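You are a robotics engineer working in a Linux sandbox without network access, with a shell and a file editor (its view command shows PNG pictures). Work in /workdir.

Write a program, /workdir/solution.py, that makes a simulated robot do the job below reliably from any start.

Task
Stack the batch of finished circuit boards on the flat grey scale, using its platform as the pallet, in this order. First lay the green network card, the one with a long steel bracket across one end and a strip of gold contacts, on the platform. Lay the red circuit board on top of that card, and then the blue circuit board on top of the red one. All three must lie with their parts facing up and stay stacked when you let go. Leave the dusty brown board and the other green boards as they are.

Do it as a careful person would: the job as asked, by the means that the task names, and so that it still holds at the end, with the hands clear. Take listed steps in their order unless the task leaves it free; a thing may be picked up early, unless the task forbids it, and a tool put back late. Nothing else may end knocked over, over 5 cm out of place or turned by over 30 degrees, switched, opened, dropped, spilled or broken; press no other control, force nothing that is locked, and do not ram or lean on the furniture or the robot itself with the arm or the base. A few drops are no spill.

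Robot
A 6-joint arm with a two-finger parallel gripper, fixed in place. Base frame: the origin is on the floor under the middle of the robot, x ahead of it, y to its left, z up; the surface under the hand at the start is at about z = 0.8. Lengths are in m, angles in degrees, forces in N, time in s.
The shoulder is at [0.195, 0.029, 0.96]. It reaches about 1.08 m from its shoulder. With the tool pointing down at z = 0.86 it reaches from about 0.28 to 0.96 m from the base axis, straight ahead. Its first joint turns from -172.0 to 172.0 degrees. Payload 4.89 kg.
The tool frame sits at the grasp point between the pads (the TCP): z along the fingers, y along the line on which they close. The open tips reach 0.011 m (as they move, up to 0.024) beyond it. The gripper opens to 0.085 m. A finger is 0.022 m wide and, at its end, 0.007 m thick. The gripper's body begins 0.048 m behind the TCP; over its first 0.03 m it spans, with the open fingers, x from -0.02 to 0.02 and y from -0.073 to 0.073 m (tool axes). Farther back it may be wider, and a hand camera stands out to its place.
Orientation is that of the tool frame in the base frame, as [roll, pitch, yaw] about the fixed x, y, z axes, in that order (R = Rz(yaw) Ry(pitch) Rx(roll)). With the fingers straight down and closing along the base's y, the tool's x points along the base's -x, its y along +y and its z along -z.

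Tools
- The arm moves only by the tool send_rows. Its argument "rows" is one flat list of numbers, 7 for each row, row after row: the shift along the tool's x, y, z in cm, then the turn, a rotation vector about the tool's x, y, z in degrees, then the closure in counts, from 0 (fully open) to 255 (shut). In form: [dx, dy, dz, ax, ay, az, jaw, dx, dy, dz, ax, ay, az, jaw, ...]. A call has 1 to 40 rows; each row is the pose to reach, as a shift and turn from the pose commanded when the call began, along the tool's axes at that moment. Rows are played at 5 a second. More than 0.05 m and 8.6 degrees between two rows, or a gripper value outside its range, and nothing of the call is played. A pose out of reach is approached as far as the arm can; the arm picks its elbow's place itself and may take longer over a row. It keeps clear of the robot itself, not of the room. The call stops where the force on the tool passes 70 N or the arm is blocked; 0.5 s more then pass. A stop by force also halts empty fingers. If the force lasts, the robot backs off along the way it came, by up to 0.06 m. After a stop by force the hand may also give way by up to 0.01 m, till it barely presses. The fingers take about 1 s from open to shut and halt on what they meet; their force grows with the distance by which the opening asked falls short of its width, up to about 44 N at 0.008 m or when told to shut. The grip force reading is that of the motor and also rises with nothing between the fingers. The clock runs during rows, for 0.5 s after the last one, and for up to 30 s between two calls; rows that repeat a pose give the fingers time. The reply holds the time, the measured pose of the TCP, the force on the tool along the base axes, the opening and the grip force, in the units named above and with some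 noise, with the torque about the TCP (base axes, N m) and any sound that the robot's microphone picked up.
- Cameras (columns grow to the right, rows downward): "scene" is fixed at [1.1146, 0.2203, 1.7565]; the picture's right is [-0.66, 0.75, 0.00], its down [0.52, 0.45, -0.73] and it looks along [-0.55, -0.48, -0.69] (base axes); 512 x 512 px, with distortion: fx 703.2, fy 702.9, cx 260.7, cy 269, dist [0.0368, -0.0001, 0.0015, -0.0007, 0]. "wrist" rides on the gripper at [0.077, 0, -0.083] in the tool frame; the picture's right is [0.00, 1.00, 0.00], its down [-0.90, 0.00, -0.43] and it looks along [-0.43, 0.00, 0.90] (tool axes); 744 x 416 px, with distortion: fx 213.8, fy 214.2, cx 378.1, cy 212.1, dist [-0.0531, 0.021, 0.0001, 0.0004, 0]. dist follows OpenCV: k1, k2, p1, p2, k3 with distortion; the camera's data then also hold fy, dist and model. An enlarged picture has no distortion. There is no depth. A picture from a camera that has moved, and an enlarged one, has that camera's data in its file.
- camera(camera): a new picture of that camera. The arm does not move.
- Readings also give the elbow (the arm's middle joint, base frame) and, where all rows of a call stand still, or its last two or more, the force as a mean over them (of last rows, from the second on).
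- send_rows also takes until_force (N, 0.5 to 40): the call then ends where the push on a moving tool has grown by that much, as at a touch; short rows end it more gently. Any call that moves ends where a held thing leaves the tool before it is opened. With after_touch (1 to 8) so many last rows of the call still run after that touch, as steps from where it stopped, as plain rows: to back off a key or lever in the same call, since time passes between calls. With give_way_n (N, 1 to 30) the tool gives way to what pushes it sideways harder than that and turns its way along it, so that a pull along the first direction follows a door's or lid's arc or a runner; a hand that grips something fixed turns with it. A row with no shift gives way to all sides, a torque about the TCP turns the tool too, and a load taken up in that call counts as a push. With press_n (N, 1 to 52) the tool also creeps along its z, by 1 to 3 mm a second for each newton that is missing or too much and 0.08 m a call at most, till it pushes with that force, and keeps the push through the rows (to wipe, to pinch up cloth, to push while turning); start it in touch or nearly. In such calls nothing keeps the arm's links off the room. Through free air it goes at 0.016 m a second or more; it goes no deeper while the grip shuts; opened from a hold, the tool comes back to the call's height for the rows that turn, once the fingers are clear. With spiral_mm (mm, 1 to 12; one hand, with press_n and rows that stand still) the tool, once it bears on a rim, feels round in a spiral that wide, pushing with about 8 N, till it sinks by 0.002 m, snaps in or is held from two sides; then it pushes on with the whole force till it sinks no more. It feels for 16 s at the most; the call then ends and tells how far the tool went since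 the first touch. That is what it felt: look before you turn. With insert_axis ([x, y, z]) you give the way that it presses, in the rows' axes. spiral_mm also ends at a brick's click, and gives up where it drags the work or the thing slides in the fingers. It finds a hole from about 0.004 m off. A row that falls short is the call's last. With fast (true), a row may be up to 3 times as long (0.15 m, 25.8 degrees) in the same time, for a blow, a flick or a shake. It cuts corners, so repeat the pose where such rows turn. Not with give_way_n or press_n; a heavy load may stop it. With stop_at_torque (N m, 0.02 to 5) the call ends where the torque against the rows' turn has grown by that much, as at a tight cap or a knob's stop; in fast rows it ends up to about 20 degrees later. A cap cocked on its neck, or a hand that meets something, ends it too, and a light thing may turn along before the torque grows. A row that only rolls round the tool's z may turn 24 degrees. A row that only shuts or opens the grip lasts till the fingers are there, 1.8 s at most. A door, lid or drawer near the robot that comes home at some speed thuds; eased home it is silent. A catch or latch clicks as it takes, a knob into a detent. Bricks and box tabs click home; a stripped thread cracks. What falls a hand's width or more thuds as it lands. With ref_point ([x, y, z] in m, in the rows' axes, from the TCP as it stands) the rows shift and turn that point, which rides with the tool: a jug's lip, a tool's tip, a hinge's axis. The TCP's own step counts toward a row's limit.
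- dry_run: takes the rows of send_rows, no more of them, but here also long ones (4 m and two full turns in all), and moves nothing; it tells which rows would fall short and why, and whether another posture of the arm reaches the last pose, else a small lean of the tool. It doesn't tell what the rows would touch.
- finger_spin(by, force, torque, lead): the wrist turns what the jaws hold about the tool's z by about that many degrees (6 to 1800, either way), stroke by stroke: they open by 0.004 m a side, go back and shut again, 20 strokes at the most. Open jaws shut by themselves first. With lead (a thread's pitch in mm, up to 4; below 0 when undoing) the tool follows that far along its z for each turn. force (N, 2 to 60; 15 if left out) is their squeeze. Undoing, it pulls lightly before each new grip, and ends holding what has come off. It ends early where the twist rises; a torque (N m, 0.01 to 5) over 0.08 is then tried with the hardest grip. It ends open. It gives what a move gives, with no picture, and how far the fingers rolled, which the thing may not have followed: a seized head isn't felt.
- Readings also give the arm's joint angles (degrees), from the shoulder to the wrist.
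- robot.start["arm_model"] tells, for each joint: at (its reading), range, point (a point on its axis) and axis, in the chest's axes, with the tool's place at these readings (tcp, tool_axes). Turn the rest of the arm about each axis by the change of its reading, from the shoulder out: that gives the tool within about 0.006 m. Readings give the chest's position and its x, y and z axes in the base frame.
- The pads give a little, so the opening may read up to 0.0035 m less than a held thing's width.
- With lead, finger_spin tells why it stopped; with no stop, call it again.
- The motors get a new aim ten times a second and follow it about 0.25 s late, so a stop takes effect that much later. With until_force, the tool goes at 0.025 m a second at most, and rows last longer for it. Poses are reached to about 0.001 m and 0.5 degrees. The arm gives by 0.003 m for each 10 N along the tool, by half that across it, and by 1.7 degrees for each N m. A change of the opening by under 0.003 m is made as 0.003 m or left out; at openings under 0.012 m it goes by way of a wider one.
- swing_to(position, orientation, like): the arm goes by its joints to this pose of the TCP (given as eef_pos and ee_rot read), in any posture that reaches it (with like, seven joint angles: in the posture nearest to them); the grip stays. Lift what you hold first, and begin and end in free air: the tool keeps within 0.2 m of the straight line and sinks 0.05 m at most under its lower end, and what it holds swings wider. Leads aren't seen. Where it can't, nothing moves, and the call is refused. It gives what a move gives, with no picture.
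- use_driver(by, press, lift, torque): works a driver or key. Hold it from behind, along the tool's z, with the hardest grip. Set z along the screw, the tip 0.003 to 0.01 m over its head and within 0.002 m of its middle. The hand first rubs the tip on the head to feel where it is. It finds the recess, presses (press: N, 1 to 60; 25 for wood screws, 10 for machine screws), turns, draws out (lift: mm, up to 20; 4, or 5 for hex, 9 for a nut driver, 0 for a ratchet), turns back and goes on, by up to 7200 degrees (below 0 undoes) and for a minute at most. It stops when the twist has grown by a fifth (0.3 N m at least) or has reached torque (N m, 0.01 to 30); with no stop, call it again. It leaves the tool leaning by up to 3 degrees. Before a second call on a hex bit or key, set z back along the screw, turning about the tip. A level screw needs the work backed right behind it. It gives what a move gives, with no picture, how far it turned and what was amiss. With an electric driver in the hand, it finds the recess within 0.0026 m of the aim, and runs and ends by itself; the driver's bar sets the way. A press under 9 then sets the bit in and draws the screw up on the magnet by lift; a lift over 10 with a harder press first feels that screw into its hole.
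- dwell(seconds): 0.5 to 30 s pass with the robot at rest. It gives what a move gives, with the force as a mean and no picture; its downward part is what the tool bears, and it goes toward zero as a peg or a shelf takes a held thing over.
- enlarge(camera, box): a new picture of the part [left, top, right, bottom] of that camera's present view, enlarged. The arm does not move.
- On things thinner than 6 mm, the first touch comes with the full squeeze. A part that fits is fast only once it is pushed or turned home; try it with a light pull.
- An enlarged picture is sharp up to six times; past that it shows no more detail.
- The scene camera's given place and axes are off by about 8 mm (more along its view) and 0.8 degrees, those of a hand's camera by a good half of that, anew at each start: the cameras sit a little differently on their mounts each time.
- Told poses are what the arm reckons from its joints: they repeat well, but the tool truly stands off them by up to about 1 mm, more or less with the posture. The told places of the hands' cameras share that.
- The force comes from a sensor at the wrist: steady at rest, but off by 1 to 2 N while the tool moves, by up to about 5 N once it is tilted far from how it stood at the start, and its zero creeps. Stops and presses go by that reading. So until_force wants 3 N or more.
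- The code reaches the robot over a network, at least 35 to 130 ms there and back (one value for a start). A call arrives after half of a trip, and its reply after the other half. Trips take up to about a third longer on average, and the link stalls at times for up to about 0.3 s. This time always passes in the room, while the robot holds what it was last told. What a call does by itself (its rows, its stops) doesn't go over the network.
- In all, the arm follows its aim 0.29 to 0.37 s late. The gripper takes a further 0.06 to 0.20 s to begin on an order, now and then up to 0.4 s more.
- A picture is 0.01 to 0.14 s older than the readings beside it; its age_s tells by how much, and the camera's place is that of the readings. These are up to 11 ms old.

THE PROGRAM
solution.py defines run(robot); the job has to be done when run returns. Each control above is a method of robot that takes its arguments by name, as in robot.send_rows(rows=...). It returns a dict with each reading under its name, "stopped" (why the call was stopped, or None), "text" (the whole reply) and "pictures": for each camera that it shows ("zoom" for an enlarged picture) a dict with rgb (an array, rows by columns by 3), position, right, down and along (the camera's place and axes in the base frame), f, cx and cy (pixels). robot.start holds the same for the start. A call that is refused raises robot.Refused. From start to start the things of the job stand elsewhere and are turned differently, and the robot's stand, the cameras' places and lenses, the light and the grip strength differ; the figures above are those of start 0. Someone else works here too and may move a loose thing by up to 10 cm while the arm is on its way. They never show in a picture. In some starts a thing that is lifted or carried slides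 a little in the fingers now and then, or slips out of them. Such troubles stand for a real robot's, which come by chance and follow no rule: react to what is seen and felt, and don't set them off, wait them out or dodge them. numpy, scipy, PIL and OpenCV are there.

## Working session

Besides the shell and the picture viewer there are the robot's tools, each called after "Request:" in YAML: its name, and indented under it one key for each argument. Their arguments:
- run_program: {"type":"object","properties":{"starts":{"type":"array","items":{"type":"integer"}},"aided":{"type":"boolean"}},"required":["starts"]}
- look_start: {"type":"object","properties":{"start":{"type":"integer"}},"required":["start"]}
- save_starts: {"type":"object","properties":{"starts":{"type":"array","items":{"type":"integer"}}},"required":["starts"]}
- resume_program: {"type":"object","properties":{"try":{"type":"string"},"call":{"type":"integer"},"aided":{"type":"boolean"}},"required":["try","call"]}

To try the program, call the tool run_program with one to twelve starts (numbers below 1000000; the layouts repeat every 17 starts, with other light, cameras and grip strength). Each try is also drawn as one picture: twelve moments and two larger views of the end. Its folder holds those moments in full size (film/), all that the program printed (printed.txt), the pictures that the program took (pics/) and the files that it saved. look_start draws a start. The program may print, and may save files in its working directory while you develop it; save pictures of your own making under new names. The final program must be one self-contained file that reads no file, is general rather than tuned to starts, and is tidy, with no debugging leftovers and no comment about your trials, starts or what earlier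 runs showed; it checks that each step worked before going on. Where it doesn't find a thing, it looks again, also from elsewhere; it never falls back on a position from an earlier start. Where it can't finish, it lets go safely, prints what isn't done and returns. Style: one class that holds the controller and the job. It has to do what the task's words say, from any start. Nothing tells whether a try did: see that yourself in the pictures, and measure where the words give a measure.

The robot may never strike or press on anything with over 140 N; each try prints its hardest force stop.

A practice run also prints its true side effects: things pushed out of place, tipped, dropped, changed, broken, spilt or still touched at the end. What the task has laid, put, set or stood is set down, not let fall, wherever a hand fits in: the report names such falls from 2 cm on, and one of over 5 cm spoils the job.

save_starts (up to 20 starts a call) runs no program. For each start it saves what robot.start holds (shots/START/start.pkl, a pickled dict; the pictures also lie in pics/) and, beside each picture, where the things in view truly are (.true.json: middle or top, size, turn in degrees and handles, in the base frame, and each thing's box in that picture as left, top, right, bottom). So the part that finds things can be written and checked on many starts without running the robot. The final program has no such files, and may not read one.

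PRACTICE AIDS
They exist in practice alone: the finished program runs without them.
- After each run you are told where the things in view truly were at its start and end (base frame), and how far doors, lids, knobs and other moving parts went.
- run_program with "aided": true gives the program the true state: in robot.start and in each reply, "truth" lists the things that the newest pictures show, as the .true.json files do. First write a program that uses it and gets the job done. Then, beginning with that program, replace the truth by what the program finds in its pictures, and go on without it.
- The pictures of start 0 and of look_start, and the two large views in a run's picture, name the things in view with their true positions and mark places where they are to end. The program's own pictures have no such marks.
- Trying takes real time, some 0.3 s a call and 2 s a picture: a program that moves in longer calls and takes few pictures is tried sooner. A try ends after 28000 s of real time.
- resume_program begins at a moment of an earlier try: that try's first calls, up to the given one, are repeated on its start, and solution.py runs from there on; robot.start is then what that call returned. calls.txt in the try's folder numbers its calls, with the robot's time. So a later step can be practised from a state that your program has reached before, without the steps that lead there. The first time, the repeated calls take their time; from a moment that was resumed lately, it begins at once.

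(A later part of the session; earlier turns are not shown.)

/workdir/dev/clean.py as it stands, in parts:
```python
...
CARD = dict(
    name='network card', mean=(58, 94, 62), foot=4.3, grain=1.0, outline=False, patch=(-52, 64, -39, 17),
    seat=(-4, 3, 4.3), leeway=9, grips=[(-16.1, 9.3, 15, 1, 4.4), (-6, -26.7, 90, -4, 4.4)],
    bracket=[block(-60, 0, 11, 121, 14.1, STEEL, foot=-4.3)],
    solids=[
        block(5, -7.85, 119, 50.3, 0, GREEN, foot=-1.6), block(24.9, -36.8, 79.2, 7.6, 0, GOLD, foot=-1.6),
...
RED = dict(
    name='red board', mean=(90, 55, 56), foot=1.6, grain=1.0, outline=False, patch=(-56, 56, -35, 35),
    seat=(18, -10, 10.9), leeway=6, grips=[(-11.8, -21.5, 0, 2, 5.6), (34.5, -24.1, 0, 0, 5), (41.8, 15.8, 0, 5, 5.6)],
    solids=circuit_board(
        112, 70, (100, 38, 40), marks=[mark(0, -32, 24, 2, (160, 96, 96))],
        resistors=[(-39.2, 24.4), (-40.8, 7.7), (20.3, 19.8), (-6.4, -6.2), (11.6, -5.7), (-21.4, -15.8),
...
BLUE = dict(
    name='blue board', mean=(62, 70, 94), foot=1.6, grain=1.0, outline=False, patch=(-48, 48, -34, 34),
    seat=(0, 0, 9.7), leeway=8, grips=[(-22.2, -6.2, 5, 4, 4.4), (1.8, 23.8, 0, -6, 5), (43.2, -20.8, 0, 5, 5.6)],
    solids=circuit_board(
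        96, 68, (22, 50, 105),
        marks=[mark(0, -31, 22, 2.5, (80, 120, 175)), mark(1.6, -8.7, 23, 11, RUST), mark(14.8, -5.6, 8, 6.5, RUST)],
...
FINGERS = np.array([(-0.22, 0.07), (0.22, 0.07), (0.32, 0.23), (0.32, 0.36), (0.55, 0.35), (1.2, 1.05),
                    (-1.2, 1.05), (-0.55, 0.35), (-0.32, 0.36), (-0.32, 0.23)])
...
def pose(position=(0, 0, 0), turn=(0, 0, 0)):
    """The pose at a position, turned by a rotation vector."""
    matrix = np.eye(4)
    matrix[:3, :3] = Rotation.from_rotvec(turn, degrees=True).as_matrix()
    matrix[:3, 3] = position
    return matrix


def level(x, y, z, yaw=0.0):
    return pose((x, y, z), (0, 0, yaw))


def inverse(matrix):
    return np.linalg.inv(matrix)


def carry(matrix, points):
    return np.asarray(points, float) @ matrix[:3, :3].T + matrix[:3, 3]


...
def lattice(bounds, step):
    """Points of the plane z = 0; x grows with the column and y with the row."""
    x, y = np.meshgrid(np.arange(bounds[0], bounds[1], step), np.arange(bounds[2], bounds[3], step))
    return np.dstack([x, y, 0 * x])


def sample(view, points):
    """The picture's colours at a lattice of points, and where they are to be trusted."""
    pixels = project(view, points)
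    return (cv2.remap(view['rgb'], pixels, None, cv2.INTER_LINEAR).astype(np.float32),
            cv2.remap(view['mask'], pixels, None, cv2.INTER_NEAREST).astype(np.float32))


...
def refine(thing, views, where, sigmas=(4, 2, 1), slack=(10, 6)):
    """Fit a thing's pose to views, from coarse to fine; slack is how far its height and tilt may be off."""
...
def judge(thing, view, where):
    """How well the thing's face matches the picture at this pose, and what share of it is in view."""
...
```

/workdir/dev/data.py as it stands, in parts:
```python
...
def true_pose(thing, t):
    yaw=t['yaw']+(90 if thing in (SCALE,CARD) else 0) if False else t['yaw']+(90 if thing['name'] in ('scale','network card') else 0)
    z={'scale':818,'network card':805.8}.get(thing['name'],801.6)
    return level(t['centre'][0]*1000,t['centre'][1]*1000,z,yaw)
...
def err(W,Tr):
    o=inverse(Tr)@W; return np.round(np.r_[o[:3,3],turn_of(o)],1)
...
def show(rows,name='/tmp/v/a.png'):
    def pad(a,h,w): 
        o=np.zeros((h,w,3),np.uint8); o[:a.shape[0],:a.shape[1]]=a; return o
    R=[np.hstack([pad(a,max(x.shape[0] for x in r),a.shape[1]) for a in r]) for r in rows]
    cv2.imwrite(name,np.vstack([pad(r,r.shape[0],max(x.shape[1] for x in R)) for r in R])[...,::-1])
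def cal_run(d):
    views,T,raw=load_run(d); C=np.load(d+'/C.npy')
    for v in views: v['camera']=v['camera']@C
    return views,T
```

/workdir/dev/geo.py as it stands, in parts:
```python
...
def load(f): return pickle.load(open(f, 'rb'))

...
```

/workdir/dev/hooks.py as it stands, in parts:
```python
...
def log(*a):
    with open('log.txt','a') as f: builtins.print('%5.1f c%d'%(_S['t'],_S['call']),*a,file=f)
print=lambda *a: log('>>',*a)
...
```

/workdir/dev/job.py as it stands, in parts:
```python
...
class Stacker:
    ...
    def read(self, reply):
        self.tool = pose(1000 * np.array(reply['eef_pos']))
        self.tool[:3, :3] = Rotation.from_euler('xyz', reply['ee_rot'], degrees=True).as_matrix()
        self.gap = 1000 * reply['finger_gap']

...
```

```bash
cd /workdir && cat runs/019_start0/log.txt | cut -c1-200 | head -150
```

```text
  1.9 c1    rows 2 z1026.3 F -0.01 gap 0.0149    
 22.8 c13 cal [ 3.6  1.1 -4.8] [-0.51 -0.22 -0.3 ] 1743
 22.8 c13 find scale
 22.8 c13    match scal v3 3 0.67 0.95 (-77.7 -473.0 823.8 y44.7 t1.4) dT(-558.7 -247.0 y89.7; z809 t0)
 22.8 c13    match scal v5 3 0.51 0.70 (675.9 -815.6 811.7 y44.9 t3.7) dT(194.9 -589.6 y89.9; z809 t0)
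 22.8 c13    match scal v7 3 0.22 0.99 (664.2 -431.7 813.9 y-40.2 t4.5) dT(183.2 -205.7 y4.8; z809 t0)
 22.8 c13    match scal v9 3 0.77 0.96 (484.2 -226.0 822.1 y-45.7 t1.0) dT(3.2 -0.0 y-0.7; z809 t0)
 22.8 c13    match scal v11 3 0.85 1.00 (479.6 -225.1 817.2 y-45.0 t0.3) dT(-1.4 0.9 y0.0; z809 t0)
 22.8 c13    match scal v13 3 0.49 1.00 (79.8 -337.8 822.6 y45.1 t3.4) dT(-401.2 -111.8 y90.1; z809 t0)
 41.5 c15    match scal v15 2 0.80 1.00 (479.7 -225.2 817.2 y-45.0 t1.0) dT(-1.3 0.8 y0.0; z809 t0)
 41.5 c15 find network card
 41.5 c15    match netw v3 3 0.24 1.00 (512.6 -507.6 805.1 y-45.8 t0.5) dT(-307.4 -122.6 y1.2; z811 t0)
 41.5 c15    match netw v5 3 0.20 1.00 (518.4 -729.3 804.3 y136.5 t2.4) dT(-301.6 -344.3 y-176.5; z811 t0)
 41.5 c15    match netw v7 3 0.69 1.00 (817.4 -385.3 807.6 y-46.5 t1.0) dT(-2.6 -0.3 y0.5; z811 t0)
 41.5 c15    match netw v9 3 0.76 1.00 (819.7 -384.9 804.6 y-46.7 t0.3) dT(-0.3 0.1 y0.3; z811 t0)
 41.5 c15    match netw v11 3 0.17 0.91 (676.4 -211.4 808.4 y44.0 t4.1) dT(-143.6 173.6 y91.0; z811 t0)
 41.5 c15    match netw v13 3 0.25 1.00 (581.3 -584.0 809.1 y-47.2 t1.5) dT(-238.7 -199.0 y-0.2; z811 t0)
 60.6 c17    match netw v17 1 0.82 1.00 (819.6 -385.0 808.0 y-47.0 t3.1) dT(-0.4 -0.0 y-0.0; z811 t0)
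 60.6 c17 pick_up network card
 66.5 c20    rows 7 z845.9 F 0.26 gap 0.0149    
 66.5 c21    match netw v21 1 0.36 0.50 (812.6 -378.1 808.2 y-46.7 t2.9) dT(-7.4 6.9 y0.3; z811 t0)
 68.4 c22 find network card
 70.1 c24    match netw v24 1 0.81 1.00 (819.6 -385.0 807.6 y-47.0 t2.7) dT(-0.4 -0.0 y-0.0; z811 t0)
 70.1 c24 pick_up network card
 75.9 c27    rows 7 z844.8 F 0.55 gap 0.0149    
 75.9 c28    match netw v28 1 0.38 0.50 (812.8 -378.3 807.7 y-46.7 t2.6) dT(-7.2 6.7 y0.3; z811 t0)
 79.4 c30    rows 9 z835.7 F 1.4 gap 0.0149 row's line, as far along as the tool got   
 82.4 c32 find network card
 85.8 c34    match netw v34 1 0.80 1.00 (819.6 -385.1 806.8 y-46.9 t2.9) dT(-0.4 -0.1 y0.1; z811 t0)
 85.8 c34 pick_up network card
 91.6 c37    rows 7 z844.7 F 0.55 gap 0.0149    
 91.6 c38    match netw v38 1 0.75 0.31 (821.2 -385.4 806.0 y-46.4 t3.8) dT(1.2 -0.4 y0.6; z811 t0)
 95.4 c40    rows 9 z829.9 F 0.9 gap 0.0149 row's line, as far along as the tool got   
 98.6 c42    rows 2 z829.9 F 0.54 gap 0.004    
 98.6 c42 haul (604.5 -297.1 846.5 y-45.0 t0.0)
 98.6 c42    route [[821, -385, 846], [790, -342, 846], [759, -310, 846], [726, -282, 846], [688, -273, 846], [642, -287, 846], [604, -297, 846]]
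100.3 c44    match netw v44 1 0.00 0.24 (821.8 -385.8 850.0 y-44.7 t4.4) dT(1.8 -0.8 y2.3; z855 t0)
100.3 c44    match netw v44 7 0.41 0.34 (816.4 -393.4 845.9 y-37.2 t16.9) dT(-3.6 -8.4 y9.8; z855 t0)
100.3 c44    hand change [ 2.3 -9.3 -4.6] [-16.4   4.4  10. ]
108.8 c47    match netw v47 1 0.57 0.29 (603.8 -293.2 853.1 y-50.5 t7.6) dT(-3.2 -1.2 y4.5; z861 t17)
108.8 c47    hand change [-3.7  2.8  2.7] [ 7.3 -2.1 -5.6]
108.8 c47    match scal v47 1 0.12 0.65 (480.9 -221.0 816.7 y-44.7 t1.9) dT(-0.1 5.0 y0.3; z809 t0)
108.8 c47 >> The scale is not as it was.
108.8 c47 park
108.8 c47 haul (340.0 -410.0 804.3 y-50.5 t0.0)
108.8 c47    route [[603, -293, 846], [587, -351, 846], [525, -413, 846], [470, -420, 838], [420, -420, 830], [367, -417, 830]]
110.8 c49    match netw v49 1 0.75 0.26 (608.2 -291.6 877.8 y-54.0 t13.4) dT(1.2 0.4 y1.0; z885 t17)
110.8 c49    hand change [1.9 4.2 0.9] [ 5.8 -0.4 -3.5]
119.0 c52    match netw v52 1 0.00 0.24 (342.2 -409.5 835.9 y-49.6 t6.0) dT(2.2 -0.5 y2.4; z841 t4)
119.0 c52    match netw v52 7 0.18 0.30 (336.2 -415.4 820.5 y-59.7 t31.6) dT(-3.8 -6.4 y-7.7; z841 t4)
119.0 c52    hand change [0. 0. 0.] [ 0. -0.  0.]
119.0 c52 set_down (340.0 -410.0 804.3 y-50.5 t0.0)
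122.2 c54    match netw v54 1 0.00 0.24 (341.6 -410.3 835.6 y-49.6 t5.8) dT(1.6 -0.3 y2.4; z841 t4)
122.2 c54    match netw v54 7 0.19 0.30 (335.7 -416.2 820.2 y-59.8 t31.7) dT(-4.3 -6.2 y-7.8; z841 t4)
122.2 c54    hand change [0. 0. 0.] [ 0. -0.  0.]
125.7 c56    match netw v56 1 0.00 0.24 (342.6 -408.5 812.9 y-49.5 t6.3) dT(2.6 -0.5 y2.5; z818 t4)
125.7 c56    match netw v56 7 0.19 0.30 (335.9 -414.6 797.4 y-59.9 t32.2) dT(-4.1 -6.6 y-7.9; z818 t4)
125.7 c56    hand change [0. 0. 0.] [ 0. -0.  0.]
130.9 c58    rows 9 z829.3 F 0.5 gap 0.004 row's line, as far along as the tool got   
132.2 c59    rows 2 z829.3 F 0.72 gap 0.0149    
133.9 c60 find scale
137.4 c62    match scal v62 2 0.79 1.00 (479.5 -225.2 817.1 y-45.0 t1.0) dT(-1.5 0.8 y0.0; z809 t0)
137.4 c62 find network card
141.9 c64    match netw v64 1 0.76 1.00 (340.5 -409.8 804.8 y-52.8 t3.8) dT(-0.5 0.2 y-0.8; z809 t0)
141.9 c64 pick_up network card
147.5 c67    rows 7 z842.4 F 0.64 gap 0.0149    
147.5 c68    match netw v68 1 0.73 0.84 (340.7 -409.7 804.6 y-53.1 t3.2) dT(-0.3 0.3 y-1.1; z809 t0)
151.3 c70    rows 9 z828.0 F 1.4 gap 0.0149 row's line, as far along as the tool got   
154.3 c72    rows 2 z828.3 F 1.19 gap 0.004    
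154.3 c72 haul (606.0 -306.7 846.4 y135.0 t0.0)
154.3 c72    route [[340, -409, 830], [400, -420, 830], [450, -420, 835], [500, -419, 846], [567, -387, 846], [605, -306, 846]]
155.8 c74    match netw v74 1 0.75 0.77 (340.3 -408.9 834.4 y-53.3 t2.6) dT(0.3 0.1 y-0.3; z839 t0)
155.8 c74    hand change [-0.9  0.5 -0. ] [-1.9  1.7 -0.2]
163.2 c77    match netw v77 1 0.67 0.76 (606.8 -305.3 850.6 y134.6 t4.2) dT(-0.2 1.7 y-1.4; z855 t0)
163.2 c77    hand change [ 0.9 -1.7 -0.3] [-1.   1.1 -0.2]
163.2 c77    match scal v77 1 0.29 0.67 (479.5 -222.4 816.0 y-44.3 t1.9) 
163.2 c77 >> The scale is not as it was.
163.2 c77 park
163.2 c77 haul (340.0 -410.0 804.3 y134.6 t0.0)
163.2 c77    route [[606, -305, 846], [567, -387, 846], [500, -419, 846], [450, -420, 835], [400, -420, 830], [340, -410, 830]]
165.3 c79    match netw v79 1 0.68 0.76 (606.0 -304.8 870.4 y134.6 t4.5) dT(-0.0 1.2 y-1.4; z875 t0)
165.3 c79    hand change [0.1 0.1 0.4] [-0.3  0.2 -0. ]
172.9 c82    match netw v82 1 0.69 0.76 (341.1 -410.3 833.7 y135.0 t1.4) dT(-0.9 1.7 y-1.0; z838 t4)
172.9 c82    hand change [-0.1 -0.4 -0.3] [-0.1 -1.2  0.4]
172.9 c82 set_down (340.0 -410.0 804.3 y134.6 t0.0)
174.6 c84    match netw v84 1 0.69 0.76 (340.0 -410.4 833.2 y134.5 t0.2) dT(-0.0 1.6 y-0.5; z838 t3)
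174.6 c84    hand change [-0.3  0.1  0. ] [-0. -0.  0.]
176.4 c86    match netw v86 1 0.71 0.77 (339.8 -410.4 810.4 y134.5 t0.2) dT(-0.2 1.6 y-0.5; z815 t3)
176.4 c86    hand change [ 0.5 -0.1  0. ] [ 0.3 -0.2  0. ]
179.6 c88    rows 9 z829.2 F 0.7 gap 0.004 row's line, as far along as the tool got   
180.9 c89    rows 2 z829.3 F 0.96 gap 0.0149    
182.6 c90 find scale
186.3 c92    match scal v92 2 0.79 1.00 (479.5 -225.5 817.3 y-45.0 t1.3) dT(-1.5 0.5 y0.0; z809 t0)
186.3 c92 find network card
190.4 c94    match netw v94 1 0.77 1.00 (340.3 -409.2 805.0 y134.9 t2.3) dT(-0.7 1.8 y-0.1; z809 t0)
190.4 c94 pick_up network card
196.3 c97    rows 7 z843.0 F 0.43 gap 0.0149    
196.3 c98    match netw v98 1 0.77 0.27 (339.1 -409.6 804.3 y135.5 t3.2) dT(-1.9 1.4 y0.5; z809 t0)
200.2 c100    rows 9 z828.3 F 1.2 gap 0.0149 row's line, as far along as the tool got   
203.2 c102    rows 2 z828.4 F 0.99 gap 0.004    
203.2 c102 haul (604.9 -296.4 846.6 y-45.0 t0.0)
203.2 c102    route [[339, -409, 830], [400, -420, 830], [456, -426, 832], [515, -423, 846], [579, -374, 846], [602, -308, 846]]
204.9 c104    match netw v104 1 0.00 0.24 (337.8 -408.2 835.0 y138.0 t6.4) dT(-2.2 1.8 y3.0; z839 t0)
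204.9 c104    match netw v104 7 0.17 0.28 (332.9 -405.8 811.1 y129.7 t26.8) dT(-7.1 4.2 y-5.3; z839 t0)
204.9 c104    hand change [ 0.  0. -0.] [-0. -0.  0.]
214.4 c107    match netw v107 1 0.00 0.24 (606.9 -295.4 850.1 y-43.2 t4.8) dT(1.9 -0.4 y2.8; z856 t0)
214.4 c107    match netw v107 7 0.33 0.34 (598.9 -304.5 846.3 y-31.1 t20.7) dT(-6.1 -9.5 y14.9; z856 t0)
214.4 c107    hand change [ 0.  0. -0.] [-0. -0.  0.]
214.4 c107    match scal v107 1 0.19 0.81 (476.9 -218.2 813.0 y-44.6 t0.3) dT(-4.1 7.8 y0.4; z809 t0)
214.4 c107 >> The scale is not as it was.
214.4 c107 park
214.4 c107 haul (340.0 -410.0 804.3 y-45.0 t0.0)
214.4 c107    route [[604, -296, 846], [587, -360, 846], [530, -417, 846], [468, -428, 837], [410, -420, 830], [354, -414, 830]]
218.6 c109    match netw v109 1 0.00 0.24 (606.7 -295.4 865.1 y-43.5 t4.2) dT(1.7 -0.4 y2.5; z871 t0)
218.6 c109    match netw v109 7 0.28 0.39 (589.8 -305.4 859.9 y-38.9 t36.4) dT(-15.2 -10.4 y7.1; z871 t0)
218.6 c109    hand change [ 0.  0. -0.] [-0. -0.  0.]
228.2 c112    match netw v112 1 0.00 0.24 (342.0 -408.6 834.7 y-42.9 t5.6) dT(2.0 -0.6 y3.1; z840 t0)
228.2 c112    match netw v112 7 0.29 0.29 (336.7 -414.2 817.3 y-49.7 t33.8) dT(-3.3 -6.2 y-3.7; z840 t0)
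228.2 c112    hand change [ 0.  0. -0.] [-0. -0.  0.]
228.2 c112 set_down (340.0 -410.0 804.3 y-45.0 t0.0)
231.8 c114    match netw v114 1 0.00 0.24 (341.4 -409.1 834.3 y-43.0 t5.5) dT(2.4 -0.1 y3.0; z839 t0)
231.8 c114    match netw v114 7 0.29 0.29 (336.1 -414.6 816.8 y-50.0 t33.9) dT(-2.9 -5.6 y-4.0; z839 t0)
231.8 c114    hand change [ 0.  0. -0.] [-0. -0.  0.]
235.8 c116    match netw v116 1 0.00 0.24 (342.0 -408.2 810.6 y-43.0 t5.7) dT(2.0 -0.2 y3.0; z816 t0)
235.8 c116    match netw v116 7 0.35 0.30 (334.4 -413.6 795.2 y-46.7 t33.4) dT(-5.6 -5.6 y-0.7; z816 t0)
235.8 c116    hand change [ 0.  0. -0.] [-0. -0.  0.]
241.6 c118    rows 9 z828.2 F 0.6 gap 0.004 row's line, as far along as the tool got   
243.1 c119    rows 2 z828.2 F 0.73 gap 0.0149    
244.8 c120 find scale
248.5 c122    match scal v122 2 0.80 1.00 (479.7 -225.3 817.2 y-44.9 t0.9) dT(-1.3 0.7 y0.1; z809 t0)
248.5 c122 find network card
252.6 c124    match netw v124 1 0.77 1.00 (339.7 -408.4 804.7 y-46.1 t3.2) dT(-0.3 0.6 y-0.1; z809 t0)
252.6 c124 pick_up network card
258.3 c127    rows 7 z842.1 F 0.61 gap 0.0149    
258.3 c128    match netw v128 1 0.73 0.84 (340.1 -408.4 804.6 y-46.3 t2.8) dT(0.1 0.6 y-0.3; z809 t0)
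262.0 c130    rows 9 z828.3 F 0.8 gap 0.0149 row's line, as far along as the tool got   
264.8 c132    rows 2 z828.4 F 1.01 gap 0.004    
264.8 c132 haul (606.1 -306.9 846.5 y135.1 t0.0)
264.8 c132    route [[340, -408, 830], [400, -420, 830], [450, -420, 835], [500, -419, 846], [567, -387, 846], [606, -306, 846]]
266.3 c134    match netw v134 1 0.75 0.77 (339.7 -407.9 834.3 y-46.6 t2.7) dT(-0.3 0.1 y-0.6; z839 t0)
266.3 c134    hand change [-0.3 -0.   0.1] [-1.8  2.  -0.2]
273.7 c137    match netw v137 1 0.68 0.76 (606.9 -305.2 850.8 y134.8 t3.8) dT(-0.1 1.8 y-1.2; z855 t0)
273.7 c137    hand change [ 1.  -2.  -0.1] [-1.1  0.9 -0.2]
273.7 c137    match scal v137 1 0.32 0.68 (479.6 -222.6 815.6 y-44.5 t1.5) 
273.7 c137 >> The scale is not as it was.
273.7 c137 park
273.7 c137 haul (340.0 -410.0 804.3 y134.8 t0.0)
273.7 c137    route [[606, -305, 846], [567, -387, 846], [500, -419, 846], [450, -420, 835], [400, -420, 830], [340, -410, 830]]
275.8 c139    match netw v139 1 0.68 0.76 (606.5 -304.7 870.2 y134.7 t4.1) dT(-0.5 2.3 y-1.3; z874 t0)
275.8 c139    hand change [-0.  -0.   0.5] [-0.2  0.2 -0. ]
```

```bash
cd /workdir && cat >> dev/data.py <<'EOF'
def run_views(d):
    st=pickle.load(open(d+'/state.pkl','rb')); fs=sorted(glob.glob(d+'/pics/*_wrist.png'),key=lambda f:int(f.split('/')[-1].split('_')[0]))[1:]
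    out={}
    for i,(v,f) in enumerate(zip(st['views'],fs)):
        v=dict(v); v['rgb']=cv2.imread(f)[...,::-1].copy()
        if i<6: v['camera']=v['camera']@st['C']
        v['mask']=np.zeros(v['rgb'].shape[:2],np.uint8); v['mask'][2:-2,2:-2]=1
        cv2.fillPoly(v['mask'],[np.int32(FINGERS*v['focal']+v['centre'])],0); out[v['id']]=v
    return out,st
EOF
ls runs/019_start0/pics | wc -l; dev/py - <<'EOF'
from data import *
V,st=run_views('runs/019_start0'); print(len(V),len(st['views']))
show([[V[21]['rgb'],V[47]['rgb']],[V[77]['rgb'],V[68]['rgb']]])
EOF
```

```text
1070
533 533
```

View /tmp/v/a.png

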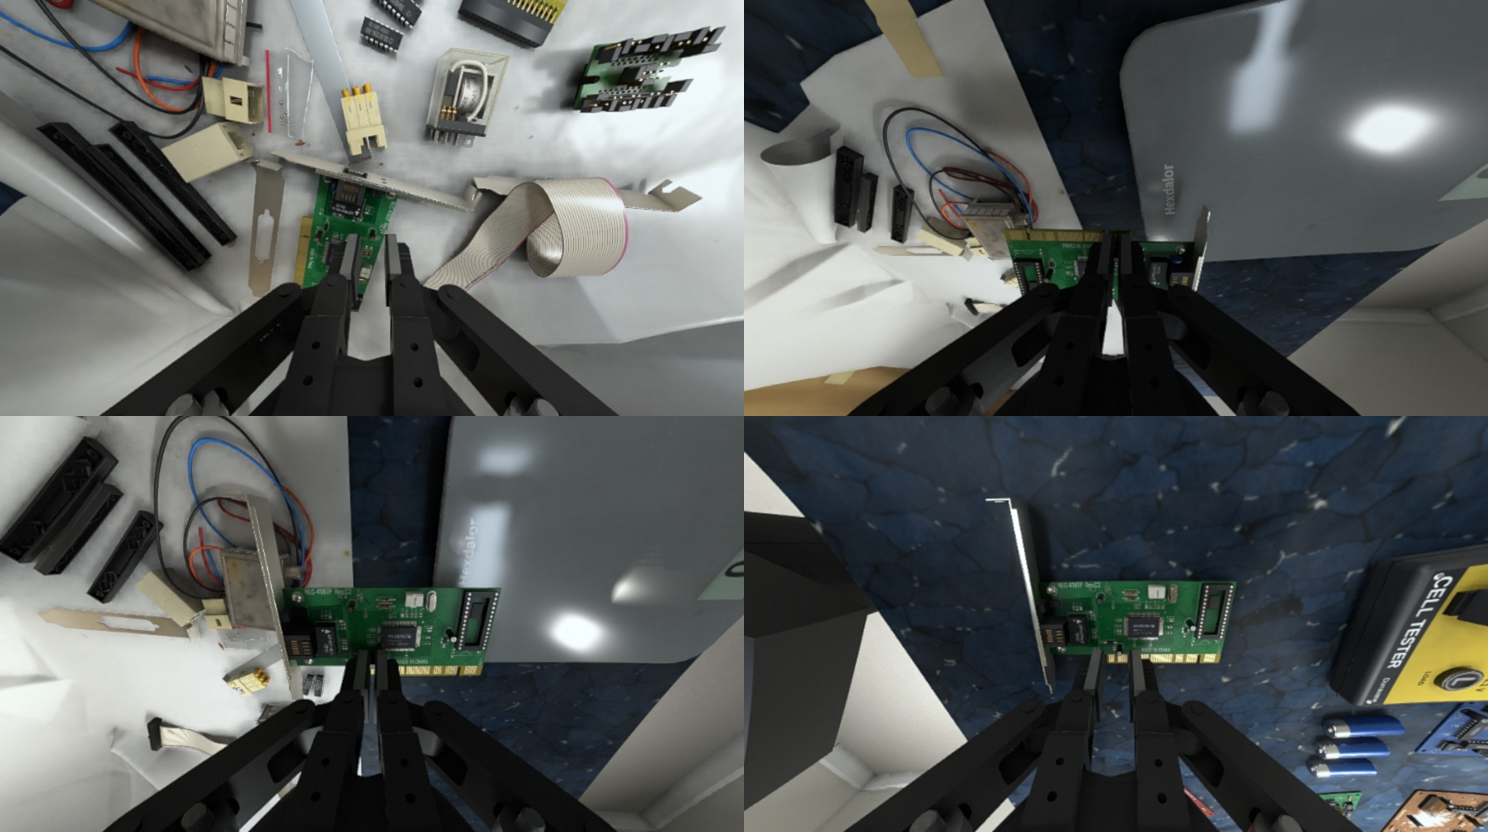

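```bash
cd /workdir && dev/py - <<'EOF'
from data import *
import re
L=open('runs/019_start0/log.txt').read().split('pick_up')
for blk in L[1:]:
    t=[m for m in re.findall(r'match netw v\d+ 1 .*; z\d+ t(\d+)\)',blk)]
    print(''.join(x+',' for x in t[:7]), 'SLIP' if 'slipped' in blk else '', end=' | ')
print()
V,st=run_views('runs/019_start0')
v=V[68]; mount=inverse(v['tool'])@v['camera']
DOWN=pose(turn=(180,0,0))
for th in (CARD,RED,BLUE):
    for g in th['grips']:
        out=[]
        for a in (g[2],g[2]+180)+((35,215,45,60) if th is CARD and g is th['grips'][0] else ()):
            r=[]
            for up in (0,14,25):
                tool=level(g[0],g[1],23.8+up,a)@level(g[3],0,0)@DOWN
                r.append(sample(dict(v,camera=tool@mount),lattice(th['patch'],2))[1].mean().round(2))
            out.append((a,*map(lambda x:round(float(x),2),r)))
        print(th['name'],g,out)
EOF
```

```text
0,0,  | 0,0,  | 0,0,17,17,4,4,4,  | 0,0,0,0,4,3,3,  | 0,0,0,0,0,0,0,  | 0,0,0,0,4,3,3,  | 0,0,0,0,5,5,5,  | 0,0,1,1,4,3,4,  | 0,0,0,0,16,16,13,  | 0,0,1,1,4,4,3,  | 0,0,0,0,11,4,4,  | 0,0,0,0,4,4,4,  | 0,0,1,1,0,0,0,  | 0,0,0,0,4,3,3,  | 0,0,0,0,17,8,8,  | 0,0,0,0,4,4,4,  | 0,0,0,0,0,32,31,  | 0,0,0,0,4,4,3,  | 0,0,0,0,11,13,11,  | 0,0,0,0,4,4,4,  | 0,0,0,0,11,13,12,  | 0,0,0,0,4,4,4,  | 0,0,0,0,7,7,7,  | 0,0,1,1,4,3,3,  | 0,0,0,0,13,4,5,  | 0,0,0,0,4,4,3,  | 0,0,0,0,0,0,0,  | 0,0,1,1,4,3,4,  | 0,0,0,0,7,7,6,  | 0,0,0,0,4,3,3,  | 0,0,0,0,0,0,1,  | 0,0,0,0,4,4,4,  | 0,0,0,0,0,0,0,  | 0,0,0,0,4,4,4,  | 0,0,0,0,17,7,7,  | 0,0,0,0,4,4,4,  | 0,0,0,0,9,12,11,  | 0,0,1,1,4,4,4,  | 0,0,0,0,0,0,0,  | 0,0,1,0,4,3,4,  | 0,0,1,1,0,0,0,  | 0,0,0,1,4,3,3,  | 0,0,0,0,5,6,6,  | 0,0,0,0,4,3,3,  | 0,0,0,0,8,13,11,  | 0,0,1,1,5,4,4,  | 0,0,0,0,0,0,0,  | 0,0,0,0,4,4,4,  | 0,0,0,0,0,0,0,  |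 0,0,0,0,4,4,3,  | 0,0,0,0,1,0,0,  | 0,0,0,0,4,4,4,  | 0,0,0,0,0,0,1,  | 0,0,1,1,5,4,4,  | 0,0,0,0,14,5,5,  | 0,0,0,0,4,4,3,  | 0,0,0,0,15,7,9,  | 0,0,0,0,4,3,4,  | 0,0,0,0,8,8,8,  | 0,0,0,0,4,3,3,  | 
network card (-16.1, 9.3, 15, 1, 4.4) [(15, 0.54, 0.59, 0.64), (195, 0.34, 0.4, 0.45), (35, 0.48, 0.53, 0.57), (215, 0.5, 0.6, 0.64), (45, 0.45, 0.49, 0.53), (60, 0.39, 0.42, 0.47)]
network card (-6, -26.7, 90, -4, 4.4) [(90, 0.73, 0.82, 0.88), (270, 0.3, 0.38, 0.45)]
red board (-11.8, -21.5, 0, 2, 5.6) [(0, 0.55, 0.59, 0.62), (180, 0.32, 0.37, 0.41)]
red board (34.5, -24.1, 0, 0, 5) [(0, 0.17, 0.22, 0.25), (180, 0.75, 0.8, 0.85)]
red board (41.8, 15.8, 0, 5, 5.6) [(0, 0.03, 0.05, 0.09), (180, 0.77, 0.83, 0.87)]
blue board (-22.2, -6.2, 5, 4, 4.4) [(5, 0.55, 0.62, 0.69), (185, 0.09, 0.17, 0.23)]
blue board (1.8, 23.8, 0, -6, 5) [(0, 0.49, 0.54, 0.58), (180, 0.59, 0.63, 0.67)]
blue board (43.2, -20.8, 0, 5, 5.6) [(0, 0.06, 0.05, 0.05), (180, 0.81, 0.87, 0.92)]
```

```bash
cd /workdir && cat > /tmp/t.py <<'EOF'
from data import *
V,st=run_views('runs/019_start0')
def go(th,views):
  for v,T in views:
    Tr=true_pose(th,T); 
    if T['centre'][2]<0.8095 and th is CARD: Tr[2,3]=804.3
    W=refine(th,[v],Tr); s,seen=judge(th,v,W)
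    if s>0.5 and seen>0.7: print(th['name'][:4],'eye',carry(inverse(Tr),v['camera'][:3,3]).round(),'err',err(W,Tr),'%.2f %.2f'%(s,seen))
go(CARD,[(V[i],V[i]['truth']['network card']) for i in (7,9,17,24,34,64,68,94,124)])
for d in ('013_start11','013_start13','014_start9'):
    views,T=cal_run('runs/'+d)
    go(CARD,[(v,T['network card']) for v in views if np.linalg.norm(v['camera'][:2,3]-np.array(T['network card']['centre'][:2])*1000)<120 and v['camera'][2,3]<1050])
EOF
dev/py /tmp/t.py; cat dev/opt.py
```

```text
netw eye [-160. -288.  312.] err [-3.7 -5.7  5.6 -1.9  1.2  0.9] 0.68 1.00
netw eye [ -77. -120.  313.] err [-0.3 -0.3 -0.7 -0.2  0.6  0.4] 0.76 1.00
netw eye [-34.  -4. 173.] err [-0.2 -0.3  2.2 -0.4  3.1 -0. ] 0.82 1.00
netw eye [-35.  -5. 175.] err [-0.3 -0.3  1.8 -0.9  2.5  0. ] 0.81 1.00
netw eye [ -4. -27. 175.] err [-0.2 -0.3  0.9 -0.6  2.6  0.1] 0.80 1.00
netw eye [  1.  28. 173.] err [-0.5 -0.3  0.5 -2.3  3.  -0.8] 0.76 1.00
netw eye [ -2.  48. 126.] err [-0.4 -0.1  0.2 -1.8  2.  -0.9] 0.73 0.84
netw eye [ -1. -29. 176.] err [ 1.7 -0.8  0.7 -0.4  2.2 -0.1] 0.77 1.00
netw eye [  4.  29. 173.] err [-0.6  0.2  0.4 -2.2  2.4 -0. ] 0.77 1.00
netw eye [-65. -28. 186.] err [1.4 0.6 0.3 0.9 0.1 0.2] 0.77 0.77
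netw eye [-67. -24. 178.] err [ 0.1 -0.7  1.2 -0.1  0.1  0.1] 0.77 0.71
netw eye [-12. -45. 165.] err [ 0.2 -1.9  1.3  0.4  2.5  0.4] 0.82 1.00
netw eye [ 23. -30. 165.] err [ 0.1 -1.7  0.7  0.5  2.4  0.2] 0.82 1.00
from data import *
import vision, copy
def build(spec,pal):
    S=[]
    for k,x,y,l,w,h,c,*r in spec:
        side=tuple(pal[r[0]]) if r and r[0] else None; foot=r[1] if len(r)>1 else 0.0
        if foot=='top': foot=h
        if k=='b': S.append(block(x,y,l,w,h,tuple(pal[c]),side,foot))
        elif k=='d': S.append(disc(x,y,l,h,tuple(pal[c]),side))
        elif k in 'hv':
            sz=[(l-1,pal['_chip'][0]),(l,pal['_chip'][1])]; p,b=[s[::-1] if k=='v' else s for s in sz]; H=pal['_chip'][2]
            S+= [block(x,y,*p,H-1,tuple(pal['PINS'])),block(x,y,*b,H,tuple(pal['CHIP']),tuple(pal['BLACK']),foot=H-1)]
    return S
def gather(th,dirs):
    G=[]
    for d in dirs:
        views,T=cal_run(d); raw=load_run(d)[2]; n=NAMES[th['name']]
        Tr=true_pose(th,T[n]); vs=[v for v,r in zip(views,raw) if r[0]==n and judge(th,v,Tr)[1]>0.4]
        if vs: G.append([vs,Tr,Tr])
    return G
def optimise(th,spec,pal,G,fixed,rounds=4,fixh=()):
    B=bounds_of(th,3); pts=lattice(B,0.5)
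    for rd in range(rounds):
        th['solids']=build(spec,pal); D=[]
        for g in G:
            g[2]=refine(th,g[0],g[1],(2,1),slack=(0.5,0.1) if len(g[0])<3 else (3,0.2),RING=-1)
            for v in g[0]:
                W=refine(th,[v],g[2],(1,),slack=(0.05,0.02),RING=-1)
                eye=carry(inverse(W),v['camera'][:3,3]); p,vis=sample(v,carry(W,pts))
                m=vis*cv2.erode(np.float32(render(th,eye,B,0.5)[...,3]>0.5),np.ones((5,5)))
                P=pattern(p,m,1.2,12); D.append((eye,m,P/np.sqrt((P**2).sum()),blur(m,1.8)[...,None]+1e-6,blur(m,12)[...,None]+1e-6))
        def f():
            t=dict(th,solids=build(spec,pal)); s=0
            for eye,m,P,n1,n2 in D:
                r=render(t,eye,B,0.5); r=r[...,:3]/np.maximum(r[...,3:],0.01)
                d=tone(blur(r*m[...,None],1.8)/n1); dm=d*m[...,None]
                lo=cv2.resize(blur(cv2.resize(dm,None,fx=.25,fy=.25,interpolation=cv2.INTER_AREA),3),dm.shape[1::-1])/n2
                Q=np.tanh((d-lo)@OPPONENT/0.25)*m[...,None]; s+=(P*Q).sum()/np.sqrt((Q**2).sum())
            return s/len(D)
        best=f(); print('round',rd,round(best,3),[err(g[2],g[1]) for g in G[:2]],flush=True)
        def tryit(L,i,st,lo=0,hi=255,idx=None):
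            nonlocal best
            for sg in (1,-1):
                moved=False
                for _ in range(4):
                    old=list(L)
                    for j in (idx or [i]): L[j]=round(min(hi,max(lo,L[j]+sg*st)),1)
                    v=f()
                    if v>best+2e-5: best=v; moved=True
                    else: L[:]=old; break
                if moved: break
        for k,c in pal.items():
            if k in fixed: continue
            if k[0]=='_':
                for i in range(3): tryit(c,i,0.3,1)
            else:
                tryit(c,0,8,idx=[0,1,2])
                for i in range(3): tryit(c,i,5)
        for n,s in enumerate(spec):
            if n in fixed: continue
            for i in (1,2): tryit(s,i,0.6 if rd<2 else 0.3,-200,200)
            for i in ((3,4) if s[0]=='b' else (3,)): tryit(s,i,1 if rd<2 else 0.5,0.5,200)
            if s[5]>0 and s[0] in 'bd' and n not in fixh: tryit(s,5,0.5,0.5,15)
    th['solids']=build(spec,pal); print('final',best); print(pal); [print(s) for s in spec]
    pickle.dump((spec,pal),open('/workdir/dev/'+th['name'][:3]+'.pkl','wb'))
dirs=sorted(glob.glob('runs/01[234]_start*'))
if __name__=='__main__':
  cv2.setNumThreads(1)
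  if sys.argv[1]=='card':
    pal=dict(GREEN=[35,115,50],DARK=[20,75,35],GOLD=[150,130,55],BLACK=[25,25,26],CHIP=[60,58,62],PINS=[100,95,90],STEEL=[110,110,100],IVORY=[200,195,180],PRINT=[90,150,100],TAN=[120,100,60],GREY=[60,62,60],NAVY=[30,70,130])
    spec=[['b',5,-7.85,119,50.3,0,'GREEN',None,-1.6],['b',24.9,-36.8,79.2,7.6,0,'GOLD',None,-1.6],['b',-38,-9.5,33,35,0,'DARK'],
     ['b',-29,15,26,3,0,'PRINT'],['b',19.5,-30,20,2.5,0,'PRINT'],['b',14,2.5,23,2.5,0,'PRINT'],['b',26,-11,4,16,0,'PRINT'],['b',-6,-12,4,14,0,'PRINT'],['b',53,-22,19,2,0,'PRINT'],['b',0.7,-36.8,1.5,7.6,0,'GREY'],['b',49.7,-36.8,1.5,7.6,0,'GREY'],
     ['b',1.5,9.3,5,6,1,'TAN'],['b',-12,-24,5,2.5,1,'BLACK'],['b',37.5,-15,3,3,1,'BLACK'],['b',-45,-23,6,3,3,'NAVY'],
     ['d',-46,12.5,5.5,0,2,'STEEL'],['d',-46,-28.3,5.5,0,2,'STEEL'],['b',10.5,-12,25,20,1,'PINS'],['b',10.5,-12,20,14,2.9,'CHIP',None,1.0],['b',10.5,-11,14,4,2.9,'PINS',None,'top'],
     ['b',17,11.5,9.5,8,4.8,'IVORY','STEEL'],['b',27,10,4,10,4,'STEEL','BLACK'],['b',53.5,-1,18,36,4.2,'GREY','BLACK'],['b',53.5,-1,12,36,4.2,'BLACK',None,'top'],['b',53.5,-8,7,13,4.2,'DARK',None,'top'],
     ['b',-33,-12.5,12,19,5.9,'BLACK'],['b',-33,-12.5,5,14,5.9,'GREY',None,'top'],['b',-48,4,12,5,4,'BLACK'],
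     ['d',-16.5,8.5,4,0,9.3,'STEEL','BLACK'],['d',-6.3,-26.7,4,0,9.3,'STEEL','BLACK'],['d',39.5,-8.7,4,0,9.3,'STEEL','BLACK'],['b',-47,-13.5,14,15,11,'GREY','BLACK'],['b',-46,-13.5,9,9,11,'TAN',None,'top']]
    optimise(CARD,spec,pal,gather(CARD,dirs),{'GREEN',0,1},fixh=(28,29,30))
  else:
    base=dict(BLACK=[25,25,26],CHIP=[52,50,52],PINS=[100,95,95],SILVER=[160,160,160],TAN=[145,110,80],BRASS=[75,60,36],_chip=[8.6,6.4,3.7])
    def common(L,Wd,res,ch,hdr,caps,labels):
        s=[['b',0,0,L,Wd,0,'PCB',None,-1.6]]+[['d',i*(L/2-4),j*(Wd/2-4),3,0,0,'BLACK'] for i in (-1,1) for j in (-1,1)]
        s+=labels+[['b',x,y,6,2.2,1.5,'TAN'] for x,y in res]+[[k,x,y,l,0,0,'CHIP'] for k,x,y,l in ch]+[['b',*hdr,25.4,5,6,'BRASS','BLACK']]+[['d',x,y,d,0,h,'SILVER','BLACK'] for x,y,d,h in caps]
        return s
    spec=common(112,70,((-39.2,24.4),(-40.8,7.7),(20,19.8),(-6.4,-6.2),(11.6,-5.7),(-21.1,-16.1),(0,-23.9),(1,-28),(-32.8,-32)),(('h',-20.4,28,24.8),('h',-33.2,-6.6,17.2),('h',9.5,-15.3,17.2),('v',-23.1,14.6,17.3),('v',6.1,26.8,9.7),('v',30.8,9.2,17.2)),(35,-24.1),((29.6,-3.1,5.6,6.2),(41.8,15.8,5.6,7.9),(-36,18.8,5.6,7.9),(-11.8,-21.5,5.6,8.2)),[['b',0,-32,24,2.5,0,'PRINT']])
    optimise(RED,spec,dict(copy.deepcopy(base),PCB=[100,38,40],PRINT=[130,80,80]),gather(RED,dirs),{'PCB',0,1,2,3,4},rounds=3)
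    spec=common(96,68,((-22.7,29.5),(-18.6,19),(-26.5,10.6),(1.3,8.1),(24.1,23.6),(-36.5,-16.7),(-31.4,-20.5),(-30.2,-24.4),(1.3,-25.6)),(('h',-34.3,19.3,19.5),('h',16.8,15.7,19.6),('h',26.2,-25.4,19.6),('v',-36.2,-3.2,19.6),('v',34.9,19.3,9.7),('v',31.9,-3.4,24.8)),(1.3,23.8),((-22.2,-6.2,4.5,6.4),(-35.8,28.6,4.5,6.6),(43.5,-20.8,5.6,8.5)),[['b',0,-31,22,2.5,0,'PRINT'],['b',1,-9,22,11,0,'RUST'],['b',13,-5,10,6,0,'RUST']])
    optimise(BLUE,spec,dict(copy.deepcopy(base),PCB=[22,50,105],PRINT=[70,95,135],RUST=[105,72,50]),gather(BLUE,dirs),{'PCB',0,1,2,3,4},rounds=3)
```

```bash
cd /workdir && cat > /tmp/t.py <<'EOF'
from data import *
def clearance(th,x,y,a,sh,w):
    step=0.25; pts=lattice((-25,25,-25,25),step)
    P=carry(level(x,y,0,a)@level(sh,0,0),pts)[...,:2]
    occ=np.zeros(pts.shape[:2],np.uint8)
    for rim,foot,top,*_ in th['solids']+th.get('bracket',[]):
        if top<1.5 or np.linalg.norm(rim.mean(0)-(x,y))<1: continue
        q=carry(inverse(level(x,y,0,a)@level(sh,0,0)),np.c_[rim,0*rim[:,0]])[:,:2]
        cv2.fillConvexPoly(occ,np.int32((q+25)/step),1)
    dx=np.abs(pts[...,0])-11; dy=np.maximum(np.abs(pts[...,1])-14.5,w/2-np.abs(pts[...,1]))
    d=np.where((dx<0)&(dy<0),np.maximum(dx,dy),np.hypot(np.maximum(dx,0),np.maximum(dy,0)))
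    return d[occ>0].min() if occ.any() else 9
for th in (CARD,RED,BLUE):
    for x,y,a0,s0,w in th['grips']:
        out=[]
        for a in (range(-45,135,15) if w!=5 else (0,)):
            c,sh=max((clearance(th,x,y,a,sh,w)-abs(sh)*0.01,sh) for sh in range(-6,7))
            out.append('%d:%.1f/%d'%(a,c,sh))
        print(th['name'],(x,y),' '.join(out))
EOF
dev/py /tmp/t.py
```

```text
network card (-16.1, 9.3) -45:-0.5/0 -30:-0.5/0 -15:-0.1/6 0:1.2/4 15:3.2/3 30:6.0/4 45:6.9/4 60:6.7/4 75:6.7/6 90:6.2/6 105:2.6/6 120:-0.3/6
network card (-6, -26.7) -45:-4.1/6 -30:-4.1/-6 -15:-2.1/-6 0:0.9/-6 15:0.3/-4 30:-0.0/-2 45:2.2/-4 60:4.0/-5 75:4.2/-6 90:2.9/-6 105:-0.6/-6 120:-2.6/-6
red board (-11.8, -21.5) -45:-2.8/-2 -30:-1.0/-4 -15:-1.7/0 0:-3.5/1 15:-5.0/1 30:-5.8/0 45:-5.8/0 60:-5.1/-6 75:-5.6/-6 90:-5.8/0 105:-5.8/0 120:-3.7/2
red board (34.5, -24.1) 0:4.2/0
red board (41.8, 15.8) -45:-5.1/6 -30:-3.8/6 -15:-1.6/6 0:1.4/6 15:0.9/6 30:-0.1/6 45:-1.6/6 60:-3.1/6 75:-4.8/6 90:-5.8/0 105:-5.8/0 120:-5.8/0
blue board (-22.2, -6.2) -45:-2.8/6 -30:-0.8/5 -15:0.2/4 0:1.2/6 15:0.9/6 30:-1.3/6 45:-2.8/6 60:-4.3/5 75:-4.8/6 90:-5.0/0 105:-4.8/-5 120:-4.1/-6
blue board (1.8, 23.8) 0:-0.1/-6
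blue board (43.2, -20.8) -45:-4.8/6 -30:-2.8/6 -15:-0.1/6 0:1.9/6 15:-1.3/6 30:-3.3/6 45:-4.8/6 60:-5.8/0 75:-5.8/0 90:-5.8/0 105:-5.8/0 120:-5.8/0
```

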